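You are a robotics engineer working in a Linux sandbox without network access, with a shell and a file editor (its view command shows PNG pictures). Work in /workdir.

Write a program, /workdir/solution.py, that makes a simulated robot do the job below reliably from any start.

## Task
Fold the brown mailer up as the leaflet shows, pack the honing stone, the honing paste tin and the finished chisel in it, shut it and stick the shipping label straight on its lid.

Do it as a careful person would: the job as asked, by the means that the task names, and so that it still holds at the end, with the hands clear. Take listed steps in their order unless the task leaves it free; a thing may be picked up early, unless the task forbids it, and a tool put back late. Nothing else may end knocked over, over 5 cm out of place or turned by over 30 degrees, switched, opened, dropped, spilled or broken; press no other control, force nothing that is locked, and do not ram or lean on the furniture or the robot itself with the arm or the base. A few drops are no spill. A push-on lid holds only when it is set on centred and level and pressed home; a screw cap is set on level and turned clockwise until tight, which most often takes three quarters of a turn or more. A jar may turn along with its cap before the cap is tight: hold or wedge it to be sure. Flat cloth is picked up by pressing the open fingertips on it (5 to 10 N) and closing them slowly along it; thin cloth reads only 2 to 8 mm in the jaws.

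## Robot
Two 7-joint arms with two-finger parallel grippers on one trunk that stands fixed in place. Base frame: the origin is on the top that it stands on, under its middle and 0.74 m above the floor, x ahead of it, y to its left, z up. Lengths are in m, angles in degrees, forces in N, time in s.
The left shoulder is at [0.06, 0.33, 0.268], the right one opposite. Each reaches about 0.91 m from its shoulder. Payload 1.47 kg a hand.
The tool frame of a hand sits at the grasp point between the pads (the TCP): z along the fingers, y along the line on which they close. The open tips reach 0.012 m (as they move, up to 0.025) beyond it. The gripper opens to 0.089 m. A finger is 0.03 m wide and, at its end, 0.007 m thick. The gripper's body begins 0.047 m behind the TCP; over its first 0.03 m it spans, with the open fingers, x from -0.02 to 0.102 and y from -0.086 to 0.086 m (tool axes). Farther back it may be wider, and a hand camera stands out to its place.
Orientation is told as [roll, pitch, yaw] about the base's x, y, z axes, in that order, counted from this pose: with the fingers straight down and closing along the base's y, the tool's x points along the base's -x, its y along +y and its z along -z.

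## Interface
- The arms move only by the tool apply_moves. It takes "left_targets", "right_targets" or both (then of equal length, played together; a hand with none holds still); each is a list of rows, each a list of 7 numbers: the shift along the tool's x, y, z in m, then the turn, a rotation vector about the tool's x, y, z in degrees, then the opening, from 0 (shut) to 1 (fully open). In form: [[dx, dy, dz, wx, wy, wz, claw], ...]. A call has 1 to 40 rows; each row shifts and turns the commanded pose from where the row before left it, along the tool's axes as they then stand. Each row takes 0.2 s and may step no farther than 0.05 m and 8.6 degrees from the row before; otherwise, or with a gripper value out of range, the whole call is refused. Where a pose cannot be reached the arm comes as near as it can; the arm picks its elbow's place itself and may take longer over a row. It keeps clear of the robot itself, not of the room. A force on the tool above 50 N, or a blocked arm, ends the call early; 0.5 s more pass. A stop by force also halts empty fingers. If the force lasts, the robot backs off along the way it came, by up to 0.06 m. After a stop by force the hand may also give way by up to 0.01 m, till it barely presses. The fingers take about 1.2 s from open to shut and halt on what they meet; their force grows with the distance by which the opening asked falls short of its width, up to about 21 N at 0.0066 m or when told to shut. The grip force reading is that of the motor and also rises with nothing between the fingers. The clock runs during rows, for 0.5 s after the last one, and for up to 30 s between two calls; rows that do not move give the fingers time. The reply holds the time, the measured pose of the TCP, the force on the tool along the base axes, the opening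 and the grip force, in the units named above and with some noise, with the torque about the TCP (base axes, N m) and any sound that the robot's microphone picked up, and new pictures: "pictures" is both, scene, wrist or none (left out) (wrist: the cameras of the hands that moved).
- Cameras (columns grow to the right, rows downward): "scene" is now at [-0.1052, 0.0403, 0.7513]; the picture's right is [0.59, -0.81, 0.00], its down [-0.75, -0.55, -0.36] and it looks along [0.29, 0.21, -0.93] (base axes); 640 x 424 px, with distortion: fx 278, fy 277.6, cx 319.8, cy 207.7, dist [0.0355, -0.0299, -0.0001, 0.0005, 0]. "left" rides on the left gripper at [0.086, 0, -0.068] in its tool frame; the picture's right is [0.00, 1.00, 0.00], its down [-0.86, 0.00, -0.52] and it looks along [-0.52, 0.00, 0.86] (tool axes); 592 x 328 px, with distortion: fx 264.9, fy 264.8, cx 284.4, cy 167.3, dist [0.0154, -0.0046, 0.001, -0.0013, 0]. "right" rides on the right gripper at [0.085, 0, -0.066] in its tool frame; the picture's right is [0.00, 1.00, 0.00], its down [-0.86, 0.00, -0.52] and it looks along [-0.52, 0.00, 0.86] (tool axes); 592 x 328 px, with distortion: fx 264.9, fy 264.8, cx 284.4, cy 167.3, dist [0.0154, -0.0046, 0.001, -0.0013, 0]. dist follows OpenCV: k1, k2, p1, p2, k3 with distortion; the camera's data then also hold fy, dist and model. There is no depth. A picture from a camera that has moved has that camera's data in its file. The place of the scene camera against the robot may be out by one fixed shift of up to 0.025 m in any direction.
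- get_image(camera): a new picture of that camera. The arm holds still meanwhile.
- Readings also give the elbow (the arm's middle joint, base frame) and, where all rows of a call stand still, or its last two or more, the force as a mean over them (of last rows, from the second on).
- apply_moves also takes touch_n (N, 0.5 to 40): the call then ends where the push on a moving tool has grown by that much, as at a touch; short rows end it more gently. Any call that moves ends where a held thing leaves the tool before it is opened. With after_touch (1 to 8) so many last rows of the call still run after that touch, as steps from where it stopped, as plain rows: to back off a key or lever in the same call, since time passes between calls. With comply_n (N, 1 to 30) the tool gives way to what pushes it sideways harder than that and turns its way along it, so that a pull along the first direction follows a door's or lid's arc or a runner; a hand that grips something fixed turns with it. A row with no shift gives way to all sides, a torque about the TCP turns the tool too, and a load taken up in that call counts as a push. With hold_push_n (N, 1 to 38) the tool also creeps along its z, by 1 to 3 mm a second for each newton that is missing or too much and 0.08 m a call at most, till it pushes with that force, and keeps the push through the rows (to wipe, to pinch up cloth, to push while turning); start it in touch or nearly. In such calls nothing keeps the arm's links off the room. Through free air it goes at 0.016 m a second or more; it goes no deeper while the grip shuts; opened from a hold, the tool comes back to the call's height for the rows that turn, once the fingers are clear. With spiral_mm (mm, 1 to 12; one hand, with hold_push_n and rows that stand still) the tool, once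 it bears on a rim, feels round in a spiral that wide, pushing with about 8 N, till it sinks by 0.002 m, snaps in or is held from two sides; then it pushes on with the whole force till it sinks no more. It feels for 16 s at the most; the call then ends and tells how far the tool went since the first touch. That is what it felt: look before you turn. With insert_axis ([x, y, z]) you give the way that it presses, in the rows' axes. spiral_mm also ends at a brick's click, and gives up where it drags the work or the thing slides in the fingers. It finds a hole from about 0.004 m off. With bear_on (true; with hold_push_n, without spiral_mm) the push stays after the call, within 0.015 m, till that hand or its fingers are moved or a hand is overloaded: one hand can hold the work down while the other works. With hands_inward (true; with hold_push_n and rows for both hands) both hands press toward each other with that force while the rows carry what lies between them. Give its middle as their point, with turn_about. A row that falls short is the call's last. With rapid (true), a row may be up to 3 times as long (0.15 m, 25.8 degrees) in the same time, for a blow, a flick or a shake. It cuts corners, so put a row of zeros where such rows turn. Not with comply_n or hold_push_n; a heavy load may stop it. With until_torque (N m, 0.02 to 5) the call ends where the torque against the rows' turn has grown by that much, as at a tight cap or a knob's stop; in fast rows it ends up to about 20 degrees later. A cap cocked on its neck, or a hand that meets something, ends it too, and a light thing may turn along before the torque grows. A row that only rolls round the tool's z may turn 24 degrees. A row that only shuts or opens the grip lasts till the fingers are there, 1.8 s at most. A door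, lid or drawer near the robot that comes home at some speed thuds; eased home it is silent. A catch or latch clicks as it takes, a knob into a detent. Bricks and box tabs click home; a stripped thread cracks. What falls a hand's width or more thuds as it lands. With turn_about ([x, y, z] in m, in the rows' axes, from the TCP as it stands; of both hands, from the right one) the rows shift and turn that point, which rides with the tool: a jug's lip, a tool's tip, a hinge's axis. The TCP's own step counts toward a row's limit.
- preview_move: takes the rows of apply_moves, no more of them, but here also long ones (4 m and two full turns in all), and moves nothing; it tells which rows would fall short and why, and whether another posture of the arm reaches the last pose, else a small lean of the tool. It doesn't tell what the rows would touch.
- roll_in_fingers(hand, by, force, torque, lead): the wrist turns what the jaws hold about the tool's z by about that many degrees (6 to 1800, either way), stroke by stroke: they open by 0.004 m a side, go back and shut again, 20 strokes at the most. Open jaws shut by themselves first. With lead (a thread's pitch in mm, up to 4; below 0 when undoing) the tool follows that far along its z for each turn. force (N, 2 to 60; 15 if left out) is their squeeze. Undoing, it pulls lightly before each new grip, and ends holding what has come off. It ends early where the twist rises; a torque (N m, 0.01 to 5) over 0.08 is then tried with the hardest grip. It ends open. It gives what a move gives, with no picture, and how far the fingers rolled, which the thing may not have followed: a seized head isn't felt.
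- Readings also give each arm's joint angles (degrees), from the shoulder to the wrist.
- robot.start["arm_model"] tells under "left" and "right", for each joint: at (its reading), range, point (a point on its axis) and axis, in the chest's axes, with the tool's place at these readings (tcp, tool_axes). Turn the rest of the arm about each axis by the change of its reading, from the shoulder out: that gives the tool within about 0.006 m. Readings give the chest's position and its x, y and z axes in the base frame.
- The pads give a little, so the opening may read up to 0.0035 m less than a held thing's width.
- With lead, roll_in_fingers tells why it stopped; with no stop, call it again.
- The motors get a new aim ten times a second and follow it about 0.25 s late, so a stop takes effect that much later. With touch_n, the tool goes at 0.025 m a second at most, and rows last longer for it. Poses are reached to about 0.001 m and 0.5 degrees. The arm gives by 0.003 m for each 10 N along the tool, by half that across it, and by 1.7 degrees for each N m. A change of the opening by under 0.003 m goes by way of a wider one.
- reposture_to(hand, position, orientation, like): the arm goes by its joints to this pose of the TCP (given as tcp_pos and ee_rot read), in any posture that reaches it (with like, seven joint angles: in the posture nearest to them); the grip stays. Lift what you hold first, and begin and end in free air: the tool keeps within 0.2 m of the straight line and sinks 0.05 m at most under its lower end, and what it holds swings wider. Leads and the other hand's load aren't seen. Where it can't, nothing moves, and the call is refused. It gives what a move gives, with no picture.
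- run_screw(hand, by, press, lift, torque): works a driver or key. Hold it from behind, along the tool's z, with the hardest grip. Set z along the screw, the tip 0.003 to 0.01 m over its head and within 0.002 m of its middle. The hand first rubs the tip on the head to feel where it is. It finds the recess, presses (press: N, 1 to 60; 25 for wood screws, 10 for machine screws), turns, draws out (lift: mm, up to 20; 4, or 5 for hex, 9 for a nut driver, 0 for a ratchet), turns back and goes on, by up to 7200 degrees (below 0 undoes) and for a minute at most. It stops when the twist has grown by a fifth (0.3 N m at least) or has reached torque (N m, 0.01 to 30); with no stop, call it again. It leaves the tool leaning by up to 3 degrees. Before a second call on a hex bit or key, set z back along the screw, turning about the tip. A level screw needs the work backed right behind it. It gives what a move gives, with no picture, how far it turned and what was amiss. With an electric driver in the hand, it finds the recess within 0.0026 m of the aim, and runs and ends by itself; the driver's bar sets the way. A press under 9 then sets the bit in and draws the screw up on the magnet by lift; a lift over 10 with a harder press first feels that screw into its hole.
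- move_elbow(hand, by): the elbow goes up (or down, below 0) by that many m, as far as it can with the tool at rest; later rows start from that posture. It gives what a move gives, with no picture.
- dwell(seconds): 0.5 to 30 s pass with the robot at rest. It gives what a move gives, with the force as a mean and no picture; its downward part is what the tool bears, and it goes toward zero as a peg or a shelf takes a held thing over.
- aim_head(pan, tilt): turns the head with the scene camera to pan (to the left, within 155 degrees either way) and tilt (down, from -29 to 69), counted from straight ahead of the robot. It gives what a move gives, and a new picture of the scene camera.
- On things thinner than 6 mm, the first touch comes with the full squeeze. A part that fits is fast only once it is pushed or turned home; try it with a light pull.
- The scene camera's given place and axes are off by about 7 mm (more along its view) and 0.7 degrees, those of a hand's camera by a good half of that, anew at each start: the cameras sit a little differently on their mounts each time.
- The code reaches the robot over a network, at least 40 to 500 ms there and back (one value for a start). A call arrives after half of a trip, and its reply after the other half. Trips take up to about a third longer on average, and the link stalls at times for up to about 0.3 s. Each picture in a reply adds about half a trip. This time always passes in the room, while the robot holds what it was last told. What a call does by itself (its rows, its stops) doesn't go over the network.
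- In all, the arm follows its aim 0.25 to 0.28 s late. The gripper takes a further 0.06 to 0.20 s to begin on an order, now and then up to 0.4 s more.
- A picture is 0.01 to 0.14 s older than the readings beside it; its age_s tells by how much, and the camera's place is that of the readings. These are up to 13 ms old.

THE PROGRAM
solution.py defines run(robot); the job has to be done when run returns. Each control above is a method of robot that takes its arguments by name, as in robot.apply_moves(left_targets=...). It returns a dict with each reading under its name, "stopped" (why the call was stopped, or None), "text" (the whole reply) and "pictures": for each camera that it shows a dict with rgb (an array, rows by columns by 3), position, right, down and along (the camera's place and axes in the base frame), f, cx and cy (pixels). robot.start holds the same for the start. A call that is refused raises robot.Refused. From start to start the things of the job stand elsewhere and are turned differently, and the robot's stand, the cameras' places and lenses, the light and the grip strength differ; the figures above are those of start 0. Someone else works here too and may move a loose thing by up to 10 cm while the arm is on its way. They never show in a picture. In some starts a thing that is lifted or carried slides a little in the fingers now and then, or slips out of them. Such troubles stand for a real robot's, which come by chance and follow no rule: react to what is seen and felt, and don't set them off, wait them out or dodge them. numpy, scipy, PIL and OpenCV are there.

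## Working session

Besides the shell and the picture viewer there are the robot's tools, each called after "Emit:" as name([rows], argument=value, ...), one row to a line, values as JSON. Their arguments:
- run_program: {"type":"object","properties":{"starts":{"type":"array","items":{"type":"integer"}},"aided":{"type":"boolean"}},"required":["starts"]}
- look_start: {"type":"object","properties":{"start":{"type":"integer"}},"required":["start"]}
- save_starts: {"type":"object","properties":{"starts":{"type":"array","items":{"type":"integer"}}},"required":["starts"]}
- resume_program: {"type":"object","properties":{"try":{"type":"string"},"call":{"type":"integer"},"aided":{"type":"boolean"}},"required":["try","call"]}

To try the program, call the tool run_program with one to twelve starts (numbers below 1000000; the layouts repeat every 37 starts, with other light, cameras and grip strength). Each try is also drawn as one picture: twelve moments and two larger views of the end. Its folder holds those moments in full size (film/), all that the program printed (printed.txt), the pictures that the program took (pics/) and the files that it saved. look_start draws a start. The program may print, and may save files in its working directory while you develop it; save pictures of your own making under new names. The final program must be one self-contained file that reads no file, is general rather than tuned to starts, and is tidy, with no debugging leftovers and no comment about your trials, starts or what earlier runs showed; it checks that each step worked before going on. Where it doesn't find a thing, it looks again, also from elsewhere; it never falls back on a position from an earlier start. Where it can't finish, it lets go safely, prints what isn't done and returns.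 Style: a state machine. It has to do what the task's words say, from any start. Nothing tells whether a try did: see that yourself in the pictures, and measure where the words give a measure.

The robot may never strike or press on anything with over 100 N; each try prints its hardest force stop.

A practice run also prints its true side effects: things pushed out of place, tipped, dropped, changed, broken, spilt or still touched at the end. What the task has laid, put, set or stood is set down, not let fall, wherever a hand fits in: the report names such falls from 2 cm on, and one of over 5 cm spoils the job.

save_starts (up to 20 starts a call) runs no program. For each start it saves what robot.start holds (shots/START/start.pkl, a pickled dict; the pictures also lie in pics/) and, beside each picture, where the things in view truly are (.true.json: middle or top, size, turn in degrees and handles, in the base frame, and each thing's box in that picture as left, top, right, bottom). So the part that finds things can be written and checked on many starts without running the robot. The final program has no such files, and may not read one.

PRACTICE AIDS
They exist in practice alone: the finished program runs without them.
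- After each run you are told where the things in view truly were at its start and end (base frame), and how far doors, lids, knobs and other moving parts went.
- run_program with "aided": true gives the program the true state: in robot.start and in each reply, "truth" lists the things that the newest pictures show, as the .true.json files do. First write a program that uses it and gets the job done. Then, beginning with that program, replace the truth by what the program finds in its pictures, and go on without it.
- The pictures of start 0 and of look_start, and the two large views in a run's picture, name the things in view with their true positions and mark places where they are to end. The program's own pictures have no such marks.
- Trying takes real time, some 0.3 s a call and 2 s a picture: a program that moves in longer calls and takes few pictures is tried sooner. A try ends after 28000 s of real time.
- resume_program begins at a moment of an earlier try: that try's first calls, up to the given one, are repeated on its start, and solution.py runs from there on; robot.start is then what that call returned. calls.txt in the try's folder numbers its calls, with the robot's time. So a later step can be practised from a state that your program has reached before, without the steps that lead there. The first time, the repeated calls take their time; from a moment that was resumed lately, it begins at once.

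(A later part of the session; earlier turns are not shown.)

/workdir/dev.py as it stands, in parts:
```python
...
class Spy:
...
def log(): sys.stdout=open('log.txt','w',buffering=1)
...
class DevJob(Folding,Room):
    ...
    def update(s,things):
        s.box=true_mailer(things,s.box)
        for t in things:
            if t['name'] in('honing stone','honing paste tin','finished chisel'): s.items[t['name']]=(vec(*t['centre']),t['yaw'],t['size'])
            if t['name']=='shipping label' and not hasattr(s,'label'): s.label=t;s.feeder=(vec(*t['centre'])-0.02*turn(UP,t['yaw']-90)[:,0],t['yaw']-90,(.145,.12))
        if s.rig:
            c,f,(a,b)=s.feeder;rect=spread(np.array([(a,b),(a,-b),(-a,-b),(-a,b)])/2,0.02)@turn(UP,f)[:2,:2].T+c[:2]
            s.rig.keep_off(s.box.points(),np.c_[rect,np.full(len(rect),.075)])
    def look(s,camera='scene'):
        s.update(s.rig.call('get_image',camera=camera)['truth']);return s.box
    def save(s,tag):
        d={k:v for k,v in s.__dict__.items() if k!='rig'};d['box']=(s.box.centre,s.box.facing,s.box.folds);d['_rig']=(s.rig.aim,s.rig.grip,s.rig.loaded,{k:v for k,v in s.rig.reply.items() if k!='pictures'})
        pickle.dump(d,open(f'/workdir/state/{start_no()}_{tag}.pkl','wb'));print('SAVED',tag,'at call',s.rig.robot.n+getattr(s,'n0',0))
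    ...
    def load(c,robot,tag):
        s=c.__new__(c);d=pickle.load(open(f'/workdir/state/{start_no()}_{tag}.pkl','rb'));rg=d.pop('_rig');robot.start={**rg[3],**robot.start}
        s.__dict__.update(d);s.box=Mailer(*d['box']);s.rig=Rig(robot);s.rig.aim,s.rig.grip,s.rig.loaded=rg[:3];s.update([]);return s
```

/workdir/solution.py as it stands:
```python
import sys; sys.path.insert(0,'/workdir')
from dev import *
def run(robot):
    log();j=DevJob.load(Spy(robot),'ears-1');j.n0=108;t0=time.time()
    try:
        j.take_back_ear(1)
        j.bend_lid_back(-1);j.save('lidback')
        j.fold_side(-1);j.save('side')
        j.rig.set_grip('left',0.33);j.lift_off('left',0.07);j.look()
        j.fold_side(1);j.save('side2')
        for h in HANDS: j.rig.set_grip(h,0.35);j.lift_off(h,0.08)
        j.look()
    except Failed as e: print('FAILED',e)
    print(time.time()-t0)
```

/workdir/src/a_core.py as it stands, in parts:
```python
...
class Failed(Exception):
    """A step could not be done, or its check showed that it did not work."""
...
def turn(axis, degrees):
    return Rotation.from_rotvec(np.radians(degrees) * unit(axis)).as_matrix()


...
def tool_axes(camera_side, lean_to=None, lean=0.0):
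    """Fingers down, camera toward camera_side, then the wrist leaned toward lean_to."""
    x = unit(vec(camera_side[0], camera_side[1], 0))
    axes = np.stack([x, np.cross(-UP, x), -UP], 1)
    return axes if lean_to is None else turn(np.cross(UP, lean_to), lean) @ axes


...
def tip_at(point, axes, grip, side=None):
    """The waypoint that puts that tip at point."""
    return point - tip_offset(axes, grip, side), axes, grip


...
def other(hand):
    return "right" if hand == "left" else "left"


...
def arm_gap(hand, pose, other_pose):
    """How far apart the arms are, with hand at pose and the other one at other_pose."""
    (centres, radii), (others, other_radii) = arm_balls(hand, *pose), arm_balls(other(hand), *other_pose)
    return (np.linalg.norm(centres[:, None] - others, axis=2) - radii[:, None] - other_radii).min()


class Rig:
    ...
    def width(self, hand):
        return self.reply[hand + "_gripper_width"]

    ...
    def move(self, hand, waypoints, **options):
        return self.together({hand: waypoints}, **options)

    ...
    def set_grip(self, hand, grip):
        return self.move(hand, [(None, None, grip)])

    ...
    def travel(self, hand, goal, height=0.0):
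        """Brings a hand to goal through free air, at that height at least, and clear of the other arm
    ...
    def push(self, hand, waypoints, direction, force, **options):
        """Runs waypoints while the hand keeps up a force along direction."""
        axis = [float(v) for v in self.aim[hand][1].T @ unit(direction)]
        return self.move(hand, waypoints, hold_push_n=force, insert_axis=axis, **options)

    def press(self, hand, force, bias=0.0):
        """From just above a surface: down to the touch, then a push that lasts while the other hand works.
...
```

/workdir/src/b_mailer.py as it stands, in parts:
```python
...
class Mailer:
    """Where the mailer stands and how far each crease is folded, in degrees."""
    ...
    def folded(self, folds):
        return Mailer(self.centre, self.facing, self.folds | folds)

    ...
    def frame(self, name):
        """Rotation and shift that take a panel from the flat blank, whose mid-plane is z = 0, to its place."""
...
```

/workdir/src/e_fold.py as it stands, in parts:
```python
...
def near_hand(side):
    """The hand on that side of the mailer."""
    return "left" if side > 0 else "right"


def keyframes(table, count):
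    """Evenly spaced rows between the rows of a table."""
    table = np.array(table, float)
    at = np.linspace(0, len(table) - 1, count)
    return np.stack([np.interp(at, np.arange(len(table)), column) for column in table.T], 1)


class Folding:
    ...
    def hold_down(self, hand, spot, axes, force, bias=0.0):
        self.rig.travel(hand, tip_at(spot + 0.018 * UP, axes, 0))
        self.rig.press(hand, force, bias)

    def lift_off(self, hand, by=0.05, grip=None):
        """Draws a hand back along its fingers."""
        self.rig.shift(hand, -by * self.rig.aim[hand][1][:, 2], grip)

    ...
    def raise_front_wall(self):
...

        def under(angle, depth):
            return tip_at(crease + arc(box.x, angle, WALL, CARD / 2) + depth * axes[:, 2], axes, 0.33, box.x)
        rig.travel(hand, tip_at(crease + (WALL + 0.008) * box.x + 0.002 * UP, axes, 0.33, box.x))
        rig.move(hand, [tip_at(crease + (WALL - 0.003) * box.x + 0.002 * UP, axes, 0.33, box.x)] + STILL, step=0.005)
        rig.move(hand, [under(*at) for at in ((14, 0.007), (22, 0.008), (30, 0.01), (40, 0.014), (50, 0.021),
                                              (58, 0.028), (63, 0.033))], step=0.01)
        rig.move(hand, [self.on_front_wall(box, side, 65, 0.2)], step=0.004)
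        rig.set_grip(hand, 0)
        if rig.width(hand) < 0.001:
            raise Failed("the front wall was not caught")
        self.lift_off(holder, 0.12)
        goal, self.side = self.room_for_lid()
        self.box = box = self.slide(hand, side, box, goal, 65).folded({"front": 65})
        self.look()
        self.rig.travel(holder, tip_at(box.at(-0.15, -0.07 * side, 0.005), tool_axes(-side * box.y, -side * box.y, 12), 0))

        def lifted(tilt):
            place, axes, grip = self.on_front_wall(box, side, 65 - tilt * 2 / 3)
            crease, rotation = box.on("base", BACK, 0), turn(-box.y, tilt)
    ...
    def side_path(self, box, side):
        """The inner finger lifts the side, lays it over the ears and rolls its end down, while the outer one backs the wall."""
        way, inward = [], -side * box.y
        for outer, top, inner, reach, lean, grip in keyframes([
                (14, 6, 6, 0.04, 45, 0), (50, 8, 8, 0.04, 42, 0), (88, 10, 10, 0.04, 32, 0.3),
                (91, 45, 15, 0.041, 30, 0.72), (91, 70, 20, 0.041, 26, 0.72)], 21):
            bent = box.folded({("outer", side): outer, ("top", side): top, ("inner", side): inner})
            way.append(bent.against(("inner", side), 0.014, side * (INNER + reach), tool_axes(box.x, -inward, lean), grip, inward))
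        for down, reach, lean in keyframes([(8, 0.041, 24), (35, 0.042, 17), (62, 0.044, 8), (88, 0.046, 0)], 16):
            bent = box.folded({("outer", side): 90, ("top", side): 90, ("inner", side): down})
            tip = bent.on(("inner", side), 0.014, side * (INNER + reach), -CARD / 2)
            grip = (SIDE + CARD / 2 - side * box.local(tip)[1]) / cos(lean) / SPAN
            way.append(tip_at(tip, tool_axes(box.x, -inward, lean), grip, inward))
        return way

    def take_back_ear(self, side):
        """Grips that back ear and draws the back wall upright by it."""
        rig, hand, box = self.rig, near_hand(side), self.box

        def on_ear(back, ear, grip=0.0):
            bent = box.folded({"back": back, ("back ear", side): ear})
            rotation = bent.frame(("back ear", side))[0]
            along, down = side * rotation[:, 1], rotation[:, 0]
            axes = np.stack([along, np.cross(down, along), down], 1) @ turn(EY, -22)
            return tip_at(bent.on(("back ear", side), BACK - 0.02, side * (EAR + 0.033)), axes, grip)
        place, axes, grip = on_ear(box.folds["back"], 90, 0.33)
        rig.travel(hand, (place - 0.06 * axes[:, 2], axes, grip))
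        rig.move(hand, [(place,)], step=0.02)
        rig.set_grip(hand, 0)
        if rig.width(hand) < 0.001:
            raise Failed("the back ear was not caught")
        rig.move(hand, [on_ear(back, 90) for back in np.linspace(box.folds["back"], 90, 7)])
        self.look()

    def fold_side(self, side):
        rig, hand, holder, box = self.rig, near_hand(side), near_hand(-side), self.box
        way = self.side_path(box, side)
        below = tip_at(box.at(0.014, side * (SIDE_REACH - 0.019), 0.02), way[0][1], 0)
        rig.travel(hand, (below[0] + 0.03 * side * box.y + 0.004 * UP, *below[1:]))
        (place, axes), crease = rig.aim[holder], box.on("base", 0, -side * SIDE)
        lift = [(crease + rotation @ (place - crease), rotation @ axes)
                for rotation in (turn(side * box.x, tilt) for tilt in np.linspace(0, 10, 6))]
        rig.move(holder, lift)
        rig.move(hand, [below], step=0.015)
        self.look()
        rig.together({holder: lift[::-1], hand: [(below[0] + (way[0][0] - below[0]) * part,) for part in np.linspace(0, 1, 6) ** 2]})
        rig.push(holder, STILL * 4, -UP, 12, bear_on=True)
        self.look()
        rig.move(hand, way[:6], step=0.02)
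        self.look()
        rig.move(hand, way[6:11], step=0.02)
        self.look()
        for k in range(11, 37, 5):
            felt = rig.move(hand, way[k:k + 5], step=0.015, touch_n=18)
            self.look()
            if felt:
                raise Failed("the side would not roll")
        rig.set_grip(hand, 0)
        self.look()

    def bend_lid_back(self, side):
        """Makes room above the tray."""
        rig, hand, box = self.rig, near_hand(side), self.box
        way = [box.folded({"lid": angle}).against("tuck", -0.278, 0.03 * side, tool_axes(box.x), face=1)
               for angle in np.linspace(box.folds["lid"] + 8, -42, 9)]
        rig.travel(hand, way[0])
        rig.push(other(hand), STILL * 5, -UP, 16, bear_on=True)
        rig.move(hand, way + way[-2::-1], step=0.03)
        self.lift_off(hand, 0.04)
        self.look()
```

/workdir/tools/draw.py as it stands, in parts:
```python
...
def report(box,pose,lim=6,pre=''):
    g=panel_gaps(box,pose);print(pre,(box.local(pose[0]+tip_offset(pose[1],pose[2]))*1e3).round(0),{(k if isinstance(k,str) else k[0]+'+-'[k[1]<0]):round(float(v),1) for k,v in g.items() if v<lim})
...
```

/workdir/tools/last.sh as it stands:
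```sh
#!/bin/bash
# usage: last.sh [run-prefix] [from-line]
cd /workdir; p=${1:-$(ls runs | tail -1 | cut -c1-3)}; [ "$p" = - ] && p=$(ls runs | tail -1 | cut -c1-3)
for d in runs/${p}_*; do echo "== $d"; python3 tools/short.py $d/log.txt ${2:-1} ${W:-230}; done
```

```bash
cd /workdir; python3 - <<'E'
s=open('src/e_fold.py').read()
s=s.replace('np.linspace(box.folds["back"], 90, 7)','np.linspace(box.folds["back"], 85, 7)')
s=s.replace('keyframes([(8, 0.041, 24), (35, 0.042, 17), (62, 0.044, 8), (88, 0.046, 0)], 16)','keyframes([(8, 0.043, 24), (28, 0.047, 17), (48, 0.051, 8), (66, 0.054, 0)], 16)')
s=s.replace('''        rig.set_grip(hand, 0)
        self.look()

    def bend''','''        shut = tip_at(box.at(0.014, side * EAR, 0.018), tool_axes(box.x), 0.1)
        rig.move(hand, [(way[-1][0] + (shut[0] - way[-1][0]) * part, None, way[-1][2] * (1 - part)) for part in (0.2, 0.4, 0.6, 0.8, 1)] + STILL * 3)
        self.look()
        rig.set_grip(hand, 0)
        self.look()

    def bend''')
open('src/e_fold.py','w').write(s)
s=open('solution.py').read()
s=s.replace("for h in HANDS: j.rig.set_grip(h,0.35);j.lift_off(h,0.08)","for h in HANDS: j.rig.set_grip(h,0.3);j.look();j.lift_off(h,0.08)")
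open('solution.py','w').write(s)
E
```

```text
(no output)
```

Emit:
resume_program(try="040_start33", call=108, aided=true)

```text
start 33: the program ran to its end; ended at 283 s after 74 calls; force stops 0; side effects: pk box right inner is still touched; pk box left side is still touched; pk box left inner is still touched; picture: runs/044_start33/film.png
truly, at the start (base frame, m): brown mailer middle [0.321, 0.116, 0.002], turned 90.0 degrees; honing stone middle [0.418, -0.334, 0.009], turned -102.0 degrees; brown mailer inside top [0.317, 0.116, 0.003], turned 90.0 degrees; honing paste tin middle [0.411, -0.218, 0.009], turned -25.0 degrees; finished chisel middle [0.256, -0.209, 0.01], turned -154.0 degrees; shipping label middle [0.162, 0.565, 0.075], turned 71.0 degrees; brown mailer right front ear middle [0.412, 0.248, 0.002], turned to -0.0 degrees (shut 90.0, open 0.0); brown mailer right outer wall middle [0.321, 0.256, 0.002], turned to 0.0 degrees (shut 90.0, open 0.0); brown mailer right wall top middle [0.321, 0.29, 0.002], turned to 0.0 degrees (shut 90.0, open 0.0); brown mailer left inner wall middle [0.32, -0.094, 0.002], turned to 0.0 degrees (shut 90.0, open 0.0); brown mailer right inner wall middle [0.321, 0.325, 0.002], turned to 0.0 degrees (shut 90.0, open 0.0); brown mailer front wall middle [0.413, 0.115, 0.002], turned to 0.0 degrees (shut 90.0, open 0.0); brown mailer left wall top middle [0.32, -0.059, 0.002], turned to 0.0 degrees (shut 90.0, open 0.0); brown mailer left front ear middle [0.412, -0.017, 0.002], turned to -0.0 degrees (shut 90.0, open 0.0); brown mailer right back ear middle [0.229, 0.248, 0.002], turned to 0.0 degrees (shut 90.0, open 0.0); brown mailer left outer wall middle [0.32, -0.024, 0.002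], turned to 0.0 degrees (shut 90.0, open 0.0)
truly, at the end (base frame, m): brown mailer middle [0.352, 0.075, 0.046], turned 82.0 degrees; honing stone middle [0.418, -0.334, 0.009], turned -102.0 degrees; brown mailer inside top [0.348, 0.076, 0.046], turned 82.0 degrees; honing paste tin middle [0.411, -0.218, 0.009], turned -25.0 degrees; finished chisel middle [0.169, -0.195, 0.01], turned -154.0 degrees; shipping label middle [0.162, 0.565, 0.075], turned 71.0 degrees; brown mailer left front ear middle [0.364, -0.018, 0.111], turned to 89.5 degrees (shut 90.0, open 0.0); brown mailer left outer wall middle [0.33, -0.02, 0.104], turned to 89.0 degrees (shut 90.0, open 0.0); brown mailer left inner wall middle [0.331, -0.003, 0.105], turned to 105.7 degrees (shut 90.0, open 0.0); brown mailer left wall top middle [0.323, -0.008, 0.134], turned to 55.4 degrees (shut 90.0, open 0.0); brown mailer right inner wall middle [0.352, 0.201, 0.075], turned to 52.6 degrees (shut 90.0, open 0.0); brown mailer left back ear middle [0.293, -0.013, 0.094], turned to 89.4 degrees (shut 90.0, open 0.0); brown mailer right front ear middle [0.393, 0.183, 0.056], turned to 88.7 degrees (shut 90.0, open 0.0); brown mailer right outer wall middle [0.363, 0.204, 0.036], turned to 53.2 degrees (shut 90.0, open 0.0); brown mailer right back ear middle [0.322, 0.189, 0.039], turned to 87.2 degrees (shut 90.0, open 0.0); brown mailer front wall middle [0.405, 0.08, 0.091], turned to 88.3 degrees (shut 90.0, open 0.0)
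truly, parts that move: brown mailer right front ear turns from 90 (shut) to 0 (open) degrees: -0 at the start, -0 to 90 on the way, 88.7 at the end; brown mailer right outer wall turns from 90 (shut) to 0 (open) degrees: 0 at the start, 0 to 90.4 on the way, 53.2 at the end; brown mailer right wall top turns from 90 (shut) to 0 (open) degrees: 0 at the start, 0 to 99.2 on the way, 80.9 at the end; brown mailer left inner wall turns from 90 (shut) to 0 (open) degrees: 0 at the start, 0 to 114 on the way, 105.7 at the end; brown mailer right inner wall turns from 90 (shut) to 0 (open) degrees: 0 at the start, 0 to 92.3 on the way, 52.6 at the end; brown mailer front wall turns from 90 (shut) to 0 (open) degrees: 0 at the start, 0 to 88.4 on the way, 88.3 at the end; brown mailer left wall top turns from 90 (shut) to 0 (open) degrees: 0 at the start, -0.4 to 66.6 on the way, 55.4 at the end; brown mailer left front ear turns from 90 (shut) to 0 (open) degrees: -0 at the start, -0 to 90 on the way, 89.5 at the end
```

```bash
cd /workdir; tools/last.sh | grep -v "pic $"; ls runs/044_start33/pics/*.png | tr '\n' ' ' | sed 's/runs.044_start33.pics.//g'
```

```text
== runs/044_start33
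#1 203s travel<take_back_ear:234 l[295.9 205.2 119.3] w28.9 {+back ear=87 -front ear=88 lid=4 +front ear=89 back=55 -back ear=90} box(361 101 2 0 0) 
#2 205s take_back_ear:235 l[311.3 204.6 61.6] 
#3 206s set_grip<take_back_ear:236 l[311.3 204.6 61.5] w2.8 {+back ear=90} 
#4 209s take_back_ear:239 l[339.6 204.1 46.9] {back=86 front=88} box(358 98 2 -1 0) 
#6 211s travel<bend_lid_back:276 r[332.4 71 241] w0.0 
#7 212s push<bend_lid_back:277 l[341 204.1 44.5] F-1.1,0.4,14 {back=89} 
#8 216s bend_lid_back:278 l[341.9 203.9 42.5] F-0.1,1.3,15 r[332 68.4 240.8] {+back ear=84 tuck flap=-2 back=91 lid=-16} box(347 93 2 -7 0) 
#9 217s lift_off<bend_lid_back:279 l[342.2 203.6 42] F0.5,0.5,16 r[332.4 69.3 281.1] 
SAVED lidback at call 118
#11 220s travel<fold_side:246 l[342.3 203.5 41.5] F-0.5,1.2,17 r[328.7 -174.7 42.8] 
#12 222s fold_side:250 l[342.3 210.7 41] F-1.9,-0.7,15 {+outer=10} box(347 94 20 -7 10) 
#13 223s fold_side:251 r[331 -144.9 38.7] 
#15 225s fold_side:253 l[341.2 205.3 41.4] F1.8,1.2,6 r[330.5 -151.7 39.6] {-inner=6 +outer=1 -wall top=6 -outer=12} box(347 94 3 -7 1) 
#16 227s push<fold_side:254 l[341.2 205.2 41.3] F-1.1,1.7,14 
#18 229s fold_side:256 r[336.3 -102.4 107.3] {-inner=7 -wall top=8 -outer=48} 
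#20 230s fold_side:258 r[345.1 -35 126] w26.9 {-inner=6 -wall top=7 -outer=90 -front ear=90} 
#22 233s fold_side:261 r[347.9 -15 91.9] w64.5 {-wall top=44 -inner=14} 
#24 235s fold_side:261 r[348.8 -6 73.7] F-1.1,-0.9,3.8 w65.2 {-wall top=61 -inner=26} 
#26 237s fold_side:261 r[349.3 -0.2 61.1] F0.3,1.4,1.5 w69.2 {-wall top=65 -inner=41} 
#27 0s look<fold_side:262 pic {-inner=43}
#28 239s fold_side:261 r[349.5 -0.1 52] F-0.8,0.3,2.1 w45.8 {-inner=68} 
#30 241s fold_side:261 r[348.8 -2 43.6] F-0.7,0.2,2.1 w34.8 {-inner=86} 
#32 242s fold_side:261 r[348.9 -2.6 41.7] w32.6 {-inner=90} 
#34 245s fold_side:266 r[346.9 -12.6 43.6] F0.2,3.4,-1.2 w9.5 {-inner=114} 
#36 246s set_grip<fold_side:268 
SAVED side at call 145
#38 247s set_grip:232 l[338.7 205.7 36.7] w28.8 {+back ear=81} box(347 91 3 -7 1) 
#39 248s lift_off:26 l[362 205.3 104.9] 
#41 251s travel<fold_side:246 l[393.1 356.5 38.7] w0.3 
#42 253s fold_side:250 r[346.4 -20.9 43.2] box(347 90 23 -7 10) 
#43 254s fold_side:251 l[389 325.4 37.2] 
#45 256s fold_side:253 l[390.3 332.1 39] r[348.3 -14 43.6] {+inner=6 +wall top=7 +outer=12} box(349 92 6 -7 1) 
#46 257s push<fold_side:254 r[348.4 -13.4 40] F-0.1,-4.4,12 box(349 93 2 -7 0) 
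#48 260s fold_side:256 l[382.4 283.5 105.4] r[348.5 -13 40] F-0.6,-2.9,11 {+wall top=8 +outer=50} 
#50 261s fold_side:258 l[376.1 217.1 125.4] F1.9,1.4,-0.3 w27.1 {+outer=90 +back ear=90} 
#52 264s fold_side:261 l[373.1 194.9 92.3] F0.9,0.3,2.3 w64.0 {+inner=12} 
#53 0s look<fold_side:262 pic {+wall top=48}
#54 266s fold_side:261 l[372.4 186.7 72.7] F-0.3,-0.8,2.0 w64.4 {+wall top=75} 
#56 268s fold_side:261 l[372.7 181.2 62] F-0.6,3.0,3.7 w54.3 {+wall top=98 +inner=10} 
#58 270s fold_side:261 l[371.7 180.9 51.9] F-0.1,-0.7,1.8 w46.7 r[348.6 -13.2 40.2] F-1.1,-3.8,12 {+inner=30} 
#60 272s fold_side:261 l[372.2 183.3 43.4] F1.1,1.5,1.9 w35.3 {+inner=50} 
#61 0s look<fold_side:262 pic {back=89}
#62 274s fold_side:261 l[372.1 184.3 43] F0.7,4.1,4.5 w31.3 {+inner=54} 
#64 276s fold_side:266 l[373.3 193.9 45] F-0.9,1.1,2.5 w17.7 r[348.5 -11.4 40.2] F0.5,-0.6,13 {+inner=92} box(349 95 2 -7 0) 
#65 0s look<fold_side:267 pic {+wall top=78}
#66 277s set_grip<fold_side:268 
SAVED side2 at call 175
#68 279s set_grip:232 l[372.7 193.6 43.6] w26.8 {+inner=84 +outer=89 +wall top=81} 
#70 281s lift_off:26 l[373.2 194.6 123.9] w26.3 r[348.5 -11 40.1] F-0.1,1.5,11 {+inner=49 +outer=52 +back ear=88} 
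#71 282s set_grip:232 r[347.5 -14.2 34.1] w26.4 {-inner=105 -wall top=58} box(347 84 2 -7 0) 
#73 283s lift_off:26 r[348.2 -13.6 114] {-wall top=55 +inner=53 +outer=53} box(352 75 46 -8 22) 
152.35979056358337
143_scene.png 148_scene.png 152_scene.png 155_scene.png 157_scene.png 159_scene.png 161_scene.png 163_scene.png 165_scene.png 167_scene.png 169_scene.png 171_scene.png 173_scene.png 175_scene.png 178_scene.png 182_scene.png 185_scene.png 187_scene.png 189_scene.png 191_scene.png 193_scene.png 195_scene.png 197_scene.png 199_scene.png 201_scene.png 203_scene.png 205_scene.png 207_scene.png 210_scene.png 212_scene.png 
```

```bash
cd /workdir
python3 - <<'E'
s=open('src/e_fold.py').read()
s=s.replace('''        rig.push(other(hand), STILL * 5, -UP, 16, bear_on=True)
''','')
s=s.replace('''        rig.push(holder, STILL * 4, -UP, 12, bear_on=True)
''','')
s=s.replace('np.linspace(box.folds["back"], 85, 7)','np.linspace(box.folds["back"], 84, 7)')
s=s.replace('keyframes([(8, 0.043, 24), (28, 0.047, 17), (48, 0.051, 8), (66, 0.054, 0)], 16)','keyframes([(8, 0.043, 24), (28, 0.048, 17), (48, 0.053, 8), (66, 0.057, 0)], 16)')
s=s.replace("side * EAR, 0.018)","side * EAR, 0.011)")
s=s.replace('''        rig.set_grip(hand, 0)
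        self.look()

    def bend''','''        for force in (8, 14, 20):
            if rig.width(hand) < 0.0112:
                break
            rig.push(hand, STILL * 6, side * box.y, force)
            self.look()

    def bend''')
s=s.replace('''        for k in range(11, 37, 5):
            felt = rig.move(hand, way[k:k + 5], step=0.015, touch_n=18)''','''        for k in range(11, 37, 9):
            felt = rig.move(hand, way[k:k + 9], step=0.015, touch_n=18)''')
open('src/e_fold.py','w').write(s)
E
cat > solution.py <<'E'
import sys; sys.path.insert(0,'/workdir')
from dev import *
def run(robot):
    log();j=DevJob.load(Spy(robot),'ears-1');j.n0=108;t0=time.time()
    try:
        j.take_back_ear(1)
        j.fold_side(-1);j.save('side')
        j.rig.set_grip('left',0.33);j.lift_off('left',0.07);j.look()
        j.bend_lid_back(1)
        j.fold_side(1);j.save('side2')
        for h in HANDS: j.rig.set_grip(h,0.3);j.look();j.lift_off(h,0.08)
        j.look()
    except Failed as e: print('FAILED',e)
    print(time.time()-t0)
E
```

```text
(no output)
```

Emit:
resume_program(try="040_start33", call=108, aided=true)

```text
start 33: the program ran to its end; ended at 269 s after 56 calls; force stops 0; side effects: none; picture: runs/045_start33/film.png
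truly, at the start (base frame, m): brown mailer middle [0.321, 0.116, 0.002], turned 90.0 degrees; honing stone middle [0.418, -0.334, 0.009], turned -102.0 degrees; brown mailer inside top [0.317, 0.116, 0.003], turned 90.0 degrees; honing paste tin middle [0.411, -0.218, 0.009], turned -25.0 degrees; finished chisel middle [0.256, -0.209, 0.01], turned -154.0 degrees; shipping label middle [0.162, 0.565, 0.075], turned 71.0 degrees; brown mailer right front ear middle [0.412, 0.248, 0.002], turned to -0.0 degrees (shut 90.0, open 0.0); brown mailer right outer wall middle [0.321, 0.256, 0.002], turned to 0.0 degrees (shut 90.0, open 0.0); brown mailer right wall top middle [0.321, 0.29, 0.002], turned to 0.0 degrees (shut 90.0, open 0.0); brown mailer left inner wall middle [0.32, -0.094, 0.002], turned to 0.0 degrees (shut 90.0, open 0.0); brown mailer right inner wall middle [0.321, 0.325, 0.002], turned to 0.0 degrees (shut 90.0, open 0.0); brown mailer front wall middle [0.413, 0.115, 0.002], turned to 0.0 degrees (shut 90.0, open 0.0); brown mailer left wall top middle [0.32, -0.059, 0.002], turned to 0.0 degrees (shut 90.0, open 0.0); brown mailer left front ear middle [0.412, -0.017, 0.002], turned to -0.0 degrees (shut 90.0, open 0.0); brown mailer right back ear middle [0.229, 0.248, 0.002], turned to 0.0 degrees (shut 90.0, open 0.0); brown mailer left outer wall middle [0.32, -0.024, 0.002], turned to 0.0 degrees (shut 90.0, open 0.0)
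truly, at the end (base frame, m): brown mailer middle [0.359, 0.098, 0.002], turned 89.0 degrees; honing stone middle [0.418, -0.334, 0.009], turned -102.0 degrees; brown mailer inside top [0.355, 0.098, 0.003], turned 89.0 degrees; honing paste tin middle [0.411, -0.218, 0.009], turned -25.0 degrees; finished chisel middle [0.256, -0.209, 0.01], turned -154.0 degrees; shipping label middle [0.162, 0.565, 0.075], turned 71.0 degrees; brown mailer right wall top middle [0.361, 0.203, 0.065], turned to 75.9 degrees (shut 90.0, open 0.0); brown mailer left wall top middle [0.358, -0.007, 0.066], turned to 73.9 degrees (shut 90.0, open 0.0); brown mailer right inner wall middle [0.361, 0.199, 0.035], turned to 103.3 degrees (shut 90.0, open 0.0); brown mailer right outer wall middle [0.361, 0.206, 0.033], turned to 89.7 degrees (shut 90.0, open 0.0); brown mailer right front ear middle [0.396, 0.203, 0.033], turned to 89.6 degrees (shut 90.0, open 0.0); brown mailer left inner wall middle [0.358, -0.003, 0.035], turned to 105.2 degrees (shut 90.0, open 0.0); brown mailer left outer wall middle [0.358, -0.01, 0.033], turned to 89.7 degrees (shut 90.0, open 0.0); brown mailer left front ear middle [0.393, -0.008, 0.033], turned to 89.6 degrees (shut 90.0, open 0.0); brown mailer right back ear middle [0.323, 0.204, 0.035], turned to 89.6 degrees (shut 90.0, open 0.0); brown mailer left back ear middle [0.32, -0.007, 0.035], turned to 89.6 degrees (shut 90.0, open 0.0)
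truly, parts that move: brown mailer right front ear turns from 90 (shut) to 0 (open) degrees: -0 at the start, -0 to 90 on the way, 89.6 at the end; brown mailer right outer wall turns from 90 (shut) to 0 (open) degrees: 0 at the start, 0 to 90.4 on the way, 89.7 at the end; brown mailer right wall top turns from 90 (shut) to 0 (open) degrees: 0 at the start, 0 to 92.8 on the way, 75.9 at the end; brown mailer left inner wall turns from 90 (shut) to 0 (open) degrees: 0 at the start, 0 to 108.9 on the way, 105.2 at the end; brown mailer right inner wall turns from 90 (shut) to 0 (open) degrees: 0 at the start, 0 to 109 on the way, 103.3 at the end; brown mailer front wall turns from 90 (shut) to 0 (open) degrees: 0 at the start, 0 to 88.4 on the way, 88.2 at the end; brown mailer left wall top turns from 90 (shut) to 0 (open) degrees: 0 at the start, -0.4 to 96.2 on the way, 73.9 at the end; brown mailer left front ear turns from 90 (shut) to 0 (open) degrees: -0 at the start, -0 to 90 on the way, 89.6 at the end
```

```bash
cd /workdir; tools/last.sh | grep -v "pic $"
```

```text
== runs/045_start33
#1 203s travel<take_back_ear:234 l[296.6 205.2 119.3] w28.9 {+back ear=87 -front ear=88 lid=4 +front ear=89 back=55 -back ear=90} box(361 101 2 0 0) 
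#2 204s take_back_ear:235 l[311.6 204.1 61.6] 
#3 206s set_grip<take_back_ear:236 l[311.7 204.8 61.7] w3.0 {+back ear=90} 
#4 208s take_back_ear:239 l[338.5 204.3 47.5] {back=85 front=88} box(357 98 2 -1 0) 
#6 211s travel<fold_side:246 r[366.1 -167.5 41.7] w0.0 
#7 212s fold_side:250 l[339.6 212.6 47.7] {+back ear=88 +outer=9} box(356 99 19 -3 9) 
#8 214s fold_side:251 r[366.1 -139.7 38.2] 
#10 216s fold_side:253 l[339 205.5 47.5] r[365.3 -145.8 40.2] {-inner=6 -wall top=7 -outer=13} box(355 98 3 -3 0) 
#12 218s fold_side:255 r[367.3 -96.7 106] {-outer=50} 
#14 220s fold_side:257 r[369.2 -29.1 125.1] F0.0,-1.5,0.6 w27.1 {-outer=90 -front ear=90} box(357 99 2 -2 0) 
#16 223s fold_side:260 r[369.5 0.4 76.3] F-0.8,0.1,2.7 w64.4 {-wall top=70 +back ear=90 -inner=12} box(360 100 2 0 0) 
#18 225s fold_side:260 r[368.7 7.6 53.3] F0.8,0.5,2.3 w51.5 {-wall top=96 -inner=28} 
#20 228s fold_side:260 l[339.6 205 47.2] F0.1,-2.6,-0.3 r[368.9 5.1 38.8] F0.1,1.3,1.8 w33.6 {-inner=58} 
#22 230s fold_side:265 r[368.8 -5.9 38.9] F-0.8,2.6,6 w9.1 {-inner=109 -wall top=71} 
SAVED side at call 131
#24 232s set_grip:232 l[339.6 205.1 47.4] F0.5,-1.6,-0.4 w28.8 {+back ear=88} 
#25 233s lift_off:26 l[358 204.2 113.4] F0.1,-1.3,0.4 
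#27 234s travel<bend_lid_back:278 l[334.2 129.2 241.1] w0.0 
#28 238s bend_lid_back:279 l[335.3 126.5 240.4] F-1.3,-0.6,-0.3 r[368.4 -6.8 38.8] F1.8,1.9,3.9 {tuck flap=-2 back=83 lid=-14} box(358 98 2 -1 0) 
#29 239s lift_off<bend_lid_back:280 l[334.9 127.2 279.2] r[368.4 -7.3 38.8] F0.8,0.0,6 
#31 242s travel<fold_side:246 l[379.2 364.9 40.1] 
#32 244s fold_side:250 r[368.8 -13.2 38.8] F-0.5,-1.7,6 box(359 97 19 -1 9) 
#33 245s fold_side:251 l[378 335.6 35.9] 
#35 247s fold_side:253 l[377.4 341.4 38.6] r[369 -6.6 38.8] F-1.2,-1.4,6 {+inner=6 +wall top=7 +outer=12} box(360 99 3 -1 1) 
#37 249s fold_side:255 l[378.2 293.6 105.6] F-0.2,1.3,0.1 {-inner=107 -wall top=73 +outer=49} 
#39 251s fold_side:257 l[376.5 226 123.7] F1.0,1.8,0.0 w26.3 {+outer=90 +back ear=90} 
#41 254s fold_side:260 l[375.3 196.7 76] w63.6 r[369.3 -6.9 38.7] F0.3,-0.9,6 {+inner=12} 
#42 0s look<fold_side:261 pic {+wall top=70}
#43 257s fold_side:260 l[375.5 188 52.7] F-0.6,2.0,2.2 w50.0 {+inner=36 +wall top=89} 
#45 260s fold_side:260 l[375.5 191.4 38.2] w32.7 r[369.2 -7.1 38.7] F0.3,0.3,2.5 {+inner=62 +wall top=93} row 8 (left hand): the held thing left the tool
#46 261s fold_side:260 l[373.7 191.3 38.4] F1.4,2.3,-0.8 w33.4 box(358 98 2 -1 0) 
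#47 0s look<fold_side:261 pic {back=85}
#48 263s fold_side:265 l[375 202.7 39.4] F0.2,1.3,8 w9.1 {+inner=109} 
#49 0s look<fold_side:266 pic {+wall top=71}
SAVED side2 at call 157
#50 265s set_grip:232 l[375.1 202.1 39.3] F0.4,-0.2,-1.3 w26.4 {+inner=104 +wall top=75} 
#52 266s lift_off:26 l[374.9 203.8 113.6] 
#53 267s set_grip:232 r[369.3 -7.2 38.8] w26.4 {-inner=105} 
#55 268s lift_off:26 r[368.7 -5.9 118.6] 
134.25736570358276
```

```bash
cd /workdir
python3 - <<'E'
import json,glob
for s in (33,5):
  for f in sorted(glob.glob(f'shots/{s}/pics/*scene.true.json')+glob.glob(f'shots/{s}/*scene.true.json')):
    d=json.load(open(f))
    T=d if isinstance(d,list) else d.get('things',d)
    for t in T:
        if 'mailer ' not in t['name'] or 'inside' in t['name']: print(t)
E
ls v pics | head -60; ls shots/5 shots/5/pics
```

```text
{'name': 'brown mailer', 'centre': [0.321, 0.116, 0.002], 'size': [0.216, 0.123, 0.003], 'yaw': 90.0, 'tilt': 0, 'foot_top_z': [0.0, 0.003], 'box': [286, 155, 377, 214]}
{'name': 'honing stone', 'centre': [0.418, -0.334, 0.009], 'size': [0.1, 0.028, 0.017], 'yaw': -102.0, 'tilt': 0, 'foot_top_z': [0.0, 0.017], 'box': [490, 178, 535, 205]}
{'name': 'brown mailer inside', 'top': [0.317, 0.116, 0.003], 'size': [0.172, 0.096], 'yaw': 90.0}
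{'name': 'honing paste tin', 'centre': [0.411, -0.218, 0.009], 'size': [0.051, 0.051, 0.018], 'yaw': -25.0, 'tilt': 0, 'foot_top_z': [0.0, 0.018], 'box': [454, 173, 477, 193]}
{'name': 'finished chisel', 'centre': [0.256, -0.209, 0.01], 'size': [0.17, 0.024, 0.02], 'yaw': -154.0, 'tilt': 0, 'foot_top_z': [0.0, 0.02], 'box': [438, 203, 471, 271]}
{'name': 'shipping label', 'centre': [0.162, 0.565, 0.075], 'size': [0.1, 0.1, 0.0], 'yaw': 71.0, 'tilt': 0, 'foot_top_z': [0.074, 0.076], 'box': [122, 155, 160, 181]}
{'name': 'brown mailer', 'centre': [0.226, -0.161, 0.002], 'size': [0.216, 0.123, 0.003], 'yaw': 110.0, 'tilt': 0, 'foot_top_z': [0.0, 0.003], 'box': [260, 172, 347, 255]}
{'name': 'honing stone', 'centre': [0.206, -0.632, 0.009], 'size': [0.1, 0.028, 0.017], 'yaw': -112.0, 'tilt': 0, 'foot_top_z': [0.0, 0.017]}
{'name': 'brown mailer inside', 'top': [0.222, -0.162, 0.003], 'size': [0.172, 0.096], 'yaw': 110.0}
{'name': 'honing paste tin', 'centre': [0.342, -0.624, 0.009], 'size': [0.051, 0.051, 0.018], 'yaw': 112.0, 'tilt': 0, 'foot_top_z': [0.0, 0.018]}
{'name': 'finished chisel', 'centre': [0.246, -0.446, 0.01], 'size': [0.17, 0.024, 0.02], 'yaw': -24.0, 'tilt': 0, 'foot_top_z': [0.0, 0.02]}
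{'name': 'shipping label', 'centre': [0.131, 0.128, 0.075], 'size': [0.1, 0.1, 0.0], 'yaw': 80.0, 'tilt': 0, 'foot_top_z': [0.074, 0.076], 'box': [182, 264, 237, 324]}
{'name': 'maple dowel', 'centre': [0.187, -0.972, 0.033], 'size': [0.01, 0.01, 0.056], 'yaw': 90.0, 'tilt': 0, 'foot_top_z': [0.005, 0.061]}
{'name': 'maple dowel', 'centre': [0.187, -1.014, 0.033], 'size': [0.01, 0.01, 0.056], 'yaw': 90.0, 'tilt': 0, 'foot_top_z': [0.005, 0.061]}
{'name': 'dowel rack', 'centre': [0.187, -1.035, 0.011], 'size': [0.17, 0.044, 0.022], 'yaw': 90.0, 'tilt': 0, 'foot_top_z': [0.0, 0.022]}
{'name': 'maple dowel', 'centre': [0.187, -1.056, 0.033], 'size': [0.01, 0.01, 0.056], 'yaw': 90.0, 'tilt': 0, 'foot_top_z': [0.005, 0.061]}
pics:

v:
a.png
b.png
c.png
t.py
shots/5:
pics
start.pkl

shots/5/pics:
000_left.json
000_left.png
000_left.true.json
000_right.json
000_right.png
000_right.true.json
000_scene.json
000_scene.png
000_scene.true.json
```

```bash
cd /workdir; cat >> src/e_fold.py <<'E'

    def seat_side(self, side):
        """Lets go of a rolled side and presses its tabs home. The hand stays there to hold the tray."""
        rig, hand, box = self.rig, near_hand(side), self.box
        rig.set_grip(hand, 0.3)
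        rig.move(hand, [(rig.aim[hand][0] + 0.07 * UP,), tip_at(box.at(0.014, side * EAR, 0.08), tool_axes(box.x, side * box.y, 10), 0)] + STILL)
        rig.press(hand, 22)
        self.look()

    def fold_wing(self, side):
        rig, hand, box = self.rig, near_hand(side), self.box

        def on_wing(lid, angle, lean, grip=0.0):
            bent = box.folded({"lid": lid, ("wing", side): angle})
            rotation = bent.frame(("wing", side))[0]
            outward, down = side * rotation[:, 1], rotation[:, 0]
            axes = np.stack([outward, np.cross(down, outward), down], 1) @ turn(EY, -lean)
            return tip_at(bent.on(("wing", side), -0.195, side * 0.13), axes, grip)
        upright = 90 - box.folds["back"]
        place, axes, grip = on_wing((box.folds["lid"] + upright) / 2, 0, 0, 0.55)
        rig.travel(hand, (place - 0.055 * axes[:, 2], axes, grip))
        rig.move(hand, [(place,)], step=0.03)
        rig.set_grip(hand, 0)
        if rig.width(hand) < 0.001:
            raise Failed("the wing was not caught")
        rig.move(hand, [on_wing(upright, angle, 0) for angle in np.linspace(0, 125, 17)])
        self.look()
        rig.move(hand, [on_wing(upright, angle, 0) for angle in np.linspace(125, 68, 8)])
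        rig.set_grip(hand, 0.3)
        self.lift_off(hand, 0.07)
        self.look()

    def fold_tuck(self, side):
        rig, hand, box = self.rig, near_hand(side), self.box

        def on_tuck(lid, angle, grip=0.0):
            bent = box.folded({"lid": lid, "tuck": angle})
            down = bent.frame("tuck")[0][:, 0]
            return tip_at(bent.on("tuck", TUCK - 0.027, side * 0.03), np.stack([side * box.y, np.cross(down, side * box.y), down], 1), grip)
        lid = box.folds["lid"]
        place, axes, grip = on_tuck(lid, (90 - box.folds["back"] - lid) / 2, 0.6)
        rig.travel(hand, (place - 0.05 * axes[:, 2], axes, grip))
        rig.move(hand, [(place,)], step=0.03)
        rig.set_grip(hand, 0)
        if rig.width(hand) < 0.001:
            raise Failed("the tuck was not caught")
        rig.move(hand, [on_tuck(*at) for at in keyframes([(lid, 10), (-48, 55), (-52, 104)], 15)])
        self.look()
        rig.move(hand, [on_tuck(*at) for at in keyframes([(-52, 104), (-20, 55)], 6)])
        rig.set_grip(hand, 0.3)
        self.lift_off(hand, 0.05)
        self.look()
E
cat > v/t.py <<'E'
import sys;sys.path.insert(0,'/workdir/tools')
from draw import *
F={'front':88,'back':85,'lid':5}
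for s in SIDES: F.update({('front ear',s):90,('back ear',s):90,('outer',s):90,('top',s):90,('inner',s):90})
box=Mailer((.36,.1),0,F)
for side in (1,-1):
  for lean in (0,15):
    for angle in (0,60,100,125,140):
        bent = box.folded({("wing", side): angle})
        rotation = bent.frame(("wing", side))[0]
        outward, down = side * rotation[:, 1], rotation[:, 0]
        axes = np.stack([outward, np.cross(down, outward), down], 1) @ turn(EY, -lean)
        p=tip_at(bent.on(("wing", side), -0.195, side * 0.13), axes, 0.035)
        hold=tip_at(box.at(0.014, -side * EAR, 0.066), tool_axes(box.x, -side * box.y, 10), 0)
        report(bent,p,12,f'{side} {lean} {angle} gap {arm_gap(near_hand(side),p,hold):.3f}')
E
python3 v/t.py
```

```text
1 0 0 gap 0.156 [-67. 130. 135.] {'tuck': -1.0, 'wing+': 0.1}
1 0 60 gap 0.131 [-39. 114. 135.] {'tuck': 1.4, 'wing+': 0.1}
1 0 100 gap 0.111 [-35.  91. 135.] {'tuck': -1.1, 'wing+': 0.1}
1 0 125 gap 0.071 [-40.  78. 135.] {'lid': 4.3, 'tuck': -0.6, 'wing+': 0.1}
1 0 140 gap 0.046 [-46.  72. 135.] {'lid': 0.5, 'tuck': -1.3, 'wing+': 0.1}
1 15 0 gap 0.188 [-67. 130. 135.] {'wing+': 0.1}
1 15 60 gap 0.137 [-39. 114. 135.] {'wing+': 0.1}
1 15 100 gap 0.103 [-35.  91. 135.] {'tuck': 10.3, 'wing+': 0.1}
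1 15 125 gap 0.060 [-40.  78. 135.] {'lid': 9.3, 'tuck': 3.4, 'wing+': 0.1}
1 15 140 gap 0.026 [-46.  72. 135.] {'lid': 3.3, 'tuck': -1.3, 'wing+': 0.1}
-1 0 0 gap 0.156 [ -67. -130.  135.] {'tuck': -1.0, 'wing-': 0.1}
-1 0 60 gap 0.131 [ -39. -114.  135.] {'tuck': 1.4, 'wing-': 0.1}
-1 0 100 gap 0.111 [-35. -91. 135.] {'tuck': -1.1, 'wing-': 0.1}
-1 0 125 gap 0.071 [-40. -78. 135.] {'lid': 4.3, 'tuck': -0.6, 'wing-': 0.1}
-1 0 140 gap 0.046 [-46. -72. 135.] {'lid': 0.5, 'tuck': -1.3, 'wing-': 0.1}
-1 15 0 gap 0.188 [ -67. -130.  135.] {'wing-': 0.1}
-1 15 60 gap 0.137 [ -39. -114.  135.] {'wing-': 0.1}
-1 15 100 gap 0.103 [-35. -91. 135.] {'tuck': 10.3, 'wing-': 0.1}
-1 15 125 gap 0.060 [-40. -78. 135.] {'lid': 9.3, 'tuck': 3.4, 'wing-': 0.1}
-1 15 140 gap 0.026 [-46. -72. 135.] {'lid': 3.3, 'tuck': -1.3, 'wing-': 0.1}
```

```bash
cd /workdir; python3 - <<'E'
s=open('src/e_fold.py').read()
s=s.replace("def on_wing(lid, angle, lean, grip=0.0):","def on_wing(lid, angle, grip=0.0):").replace("turn(EY, -lean)\n            return tip_at(bent.on((\"wing\", side), -0.195, side * 0.13)","turn(EY, -12)\n            return tip_at(bent.on((\"wing\", side), -0.198, side * 0.132)")
s=s.replace('/ 2, 0, 0, 0.55)','/ 2, 0, 0.55)').replace("on_wing(upright, angle, 0)","on_wing(upright, angle)")
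open('src/e_fold.py','w').write(s)
E
cat > solution.py <<'E'
import sys; sys.path.insert(0,'/workdir')
from dev import *
def run(robot):
    log();j=DevJob.load(Spy(robot),'side2');j.n0=157;t0=time.time()
    try:
        j.seat_side(1)
        j.rig.set_grip('right',0.3);j.lift_off('right',0.08)
        j.fold_wing(-1)
        j.hold_down('right',j.box.at(0.014,-EAR,0.066),tool_axes(j.box.x,-j.box.y,10),22);j.look()
        j.lift_off('left',0.05)
        j.fold_wing(1)
        j.fold_tuck(1)
        j.lift_off('right',0.05);j.look();j.save('tuck')
    except Failed as e: print('FAILED',e)
    print(time.time()-t0)
E
```

```text
(no output)
```

Emit:
resume_program(try="045_start33", call=157, aided=true)

```text
start 33: the program ran to its end; ended at 327 s after 43 calls; force stops 0; side effects: none; picture: runs/046_start33/film.png
truly, at the start (base frame, m): brown mailer middle [0.321, 0.116, 0.002], turned 90.0 degrees; honing stone middle [0.418, -0.334, 0.009], turned -102.0 degrees; brown mailer inside top [0.317, 0.116, 0.003], turned 90.0 degrees; honing paste tin middle [0.411, -0.218, 0.009], turned -25.0 degrees; finished chisel middle [0.256, -0.209, 0.01], turned -154.0 degrees; shipping label middle [0.162, 0.565, 0.075], turned 71.0 degrees; brown mailer right front ear middle [0.412, 0.248, 0.002], turned to -0.0 degrees (shut 90.0, open 0.0); brown mailer right outer wall middle [0.321, 0.256, 0.002], turned to 0.0 degrees (shut 90.0, open 0.0); brown mailer right wall top middle [0.321, 0.29, 0.002], turned to 0.0 degrees (shut 90.0, open 0.0); brown mailer left inner wall middle [0.32, -0.094, 0.002], turned to 0.0 degrees (shut 90.0, open 0.0); brown mailer right inner wall middle [0.321, 0.325, 0.002], turned to 0.0 degrees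 (shut 90.0, open 0.0); brown mailer front wall middle [0.413, 0.115, 0.002], turned to 0.0 degrees (shut 90.0, open 0.0); brown mailer left wall top middle [0.32, -0.059, 0.002], turned to 0.0 degrees (shut 90.0, open 0.0); brown mailer left front ear middle [0.412, -0.017, 0.002], turned to -0.0 degrees (shut 90.0, open 0.0); brown mailer right back ear middle [0.229, 0.248, 0.002], turned to 0.0 degrees (shut 90.0, open 0.0); brown mailer left outer wall middle [0.32, -0.024, 0.002], turned to 0.0 degrees (shut 90.0, open 0.0)
truly, at the end (base frame, m): brown mailer middle [0.359, 0.099, 0.002], turned 89.0 degrees; honing stone middle [0.418, -0.334, 0.009], turned -102.0 degrees; brown mailer inside top [0.355, 0.099, 0.003], turned 89.0 degrees; honing paste tin middle [0.411, -0.218, 0.009], turned -25.0 degrees; finished chisel middle [0.256, -0.209, 0.01], turned -154.0 degrees; brown mailer left wall top middle [0.357, -0.006, 0.065], turned to 84.0 degrees (shut 90.0, open 0.0); brown mailer tuck flap middle [0.257, 0.101, 0.199], turned to 51.8 degrees (shut 90.0, open 0.0); brown mailer left lid wing middle [0.284, -0.006, 0.129], turned to 64.6 degrees (shut 90.0, open 0.0); brown mailer left outer wall middle [0.357, -0.01, 0.033], turned to 89.6 degrees (shut 90.0, open 0.0); brown mailer left inner wall middle [0.357, -0.003, 0.034], turned to 95.3 degrees (shut 90.0, open 0.0); brown mailer left front ear middle [0.392, -0.007, 0.033], turned to 89.5 degrees (shut 90.0, open 0.0); brown mailer left back ear middle [0.32, -0.005, 0.034], turned to 89.5 degrees (shut 90.0, open 0.0); brown mailer lid middle [0.268, 0.101, 0.119], turned to -17.5 degrees (shut 90.0, open 0.0); brown mailer right lid wing middle [0.289, 0.208, 0.128], turned to 63.5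 degrees (shut 90.0, open 0.0); brown mailer front wall middle [0.422, 0.097, 0.033], turned to 88.2 degrees (shut 90.0, open 0.0); brown mailer back wall middle [0.295, 0.1, 0.033], turned to 84.1 degrees (shut 90.0, open 0.0)
truly, parts that move: brown mailer right front ear turns from 90 (shut) to 0 (open) degrees: -0 at the start, -0 to 90 on the way, 89.5 at the end; brown mailer right outer wall turns from 90 (shut) to 0 (open) degrees: 0 at the start, 0 to 90.4 on the way, 89.5 at the end; brown mailer right wall top turns from 90 (shut) to 0 (open) degrees: 0 at the start, 0 to 93.4 on the way, 84.7 at the end; brown mailer left inner wall turns from 90 (shut) to 0 (open) degrees: 0 at the start, 0 to 109.4 on the way, 95.3 at the end; brown mailer right inner wall turns from 90 (shut) to 0 (open) degrees: 0 at the start, 0 to 108.8 on the way, 94.4 at the end; brown mailer front wall turns from 90 (shut) to 0 (open) degrees: 0 at the start, 0 to 88.4 on the way, 88.2 at the end; brown mailer left wall top turns from 90 (shut) to 0 (open) degrees: 0 at the start, -0.4 to 95.4 on the way, 84 at the end; brown mailer left front ear turns from 90 (shut) to 0 (open) degrees: -0 at the start, -0 to 91 on the way, 89.5 at the end
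```

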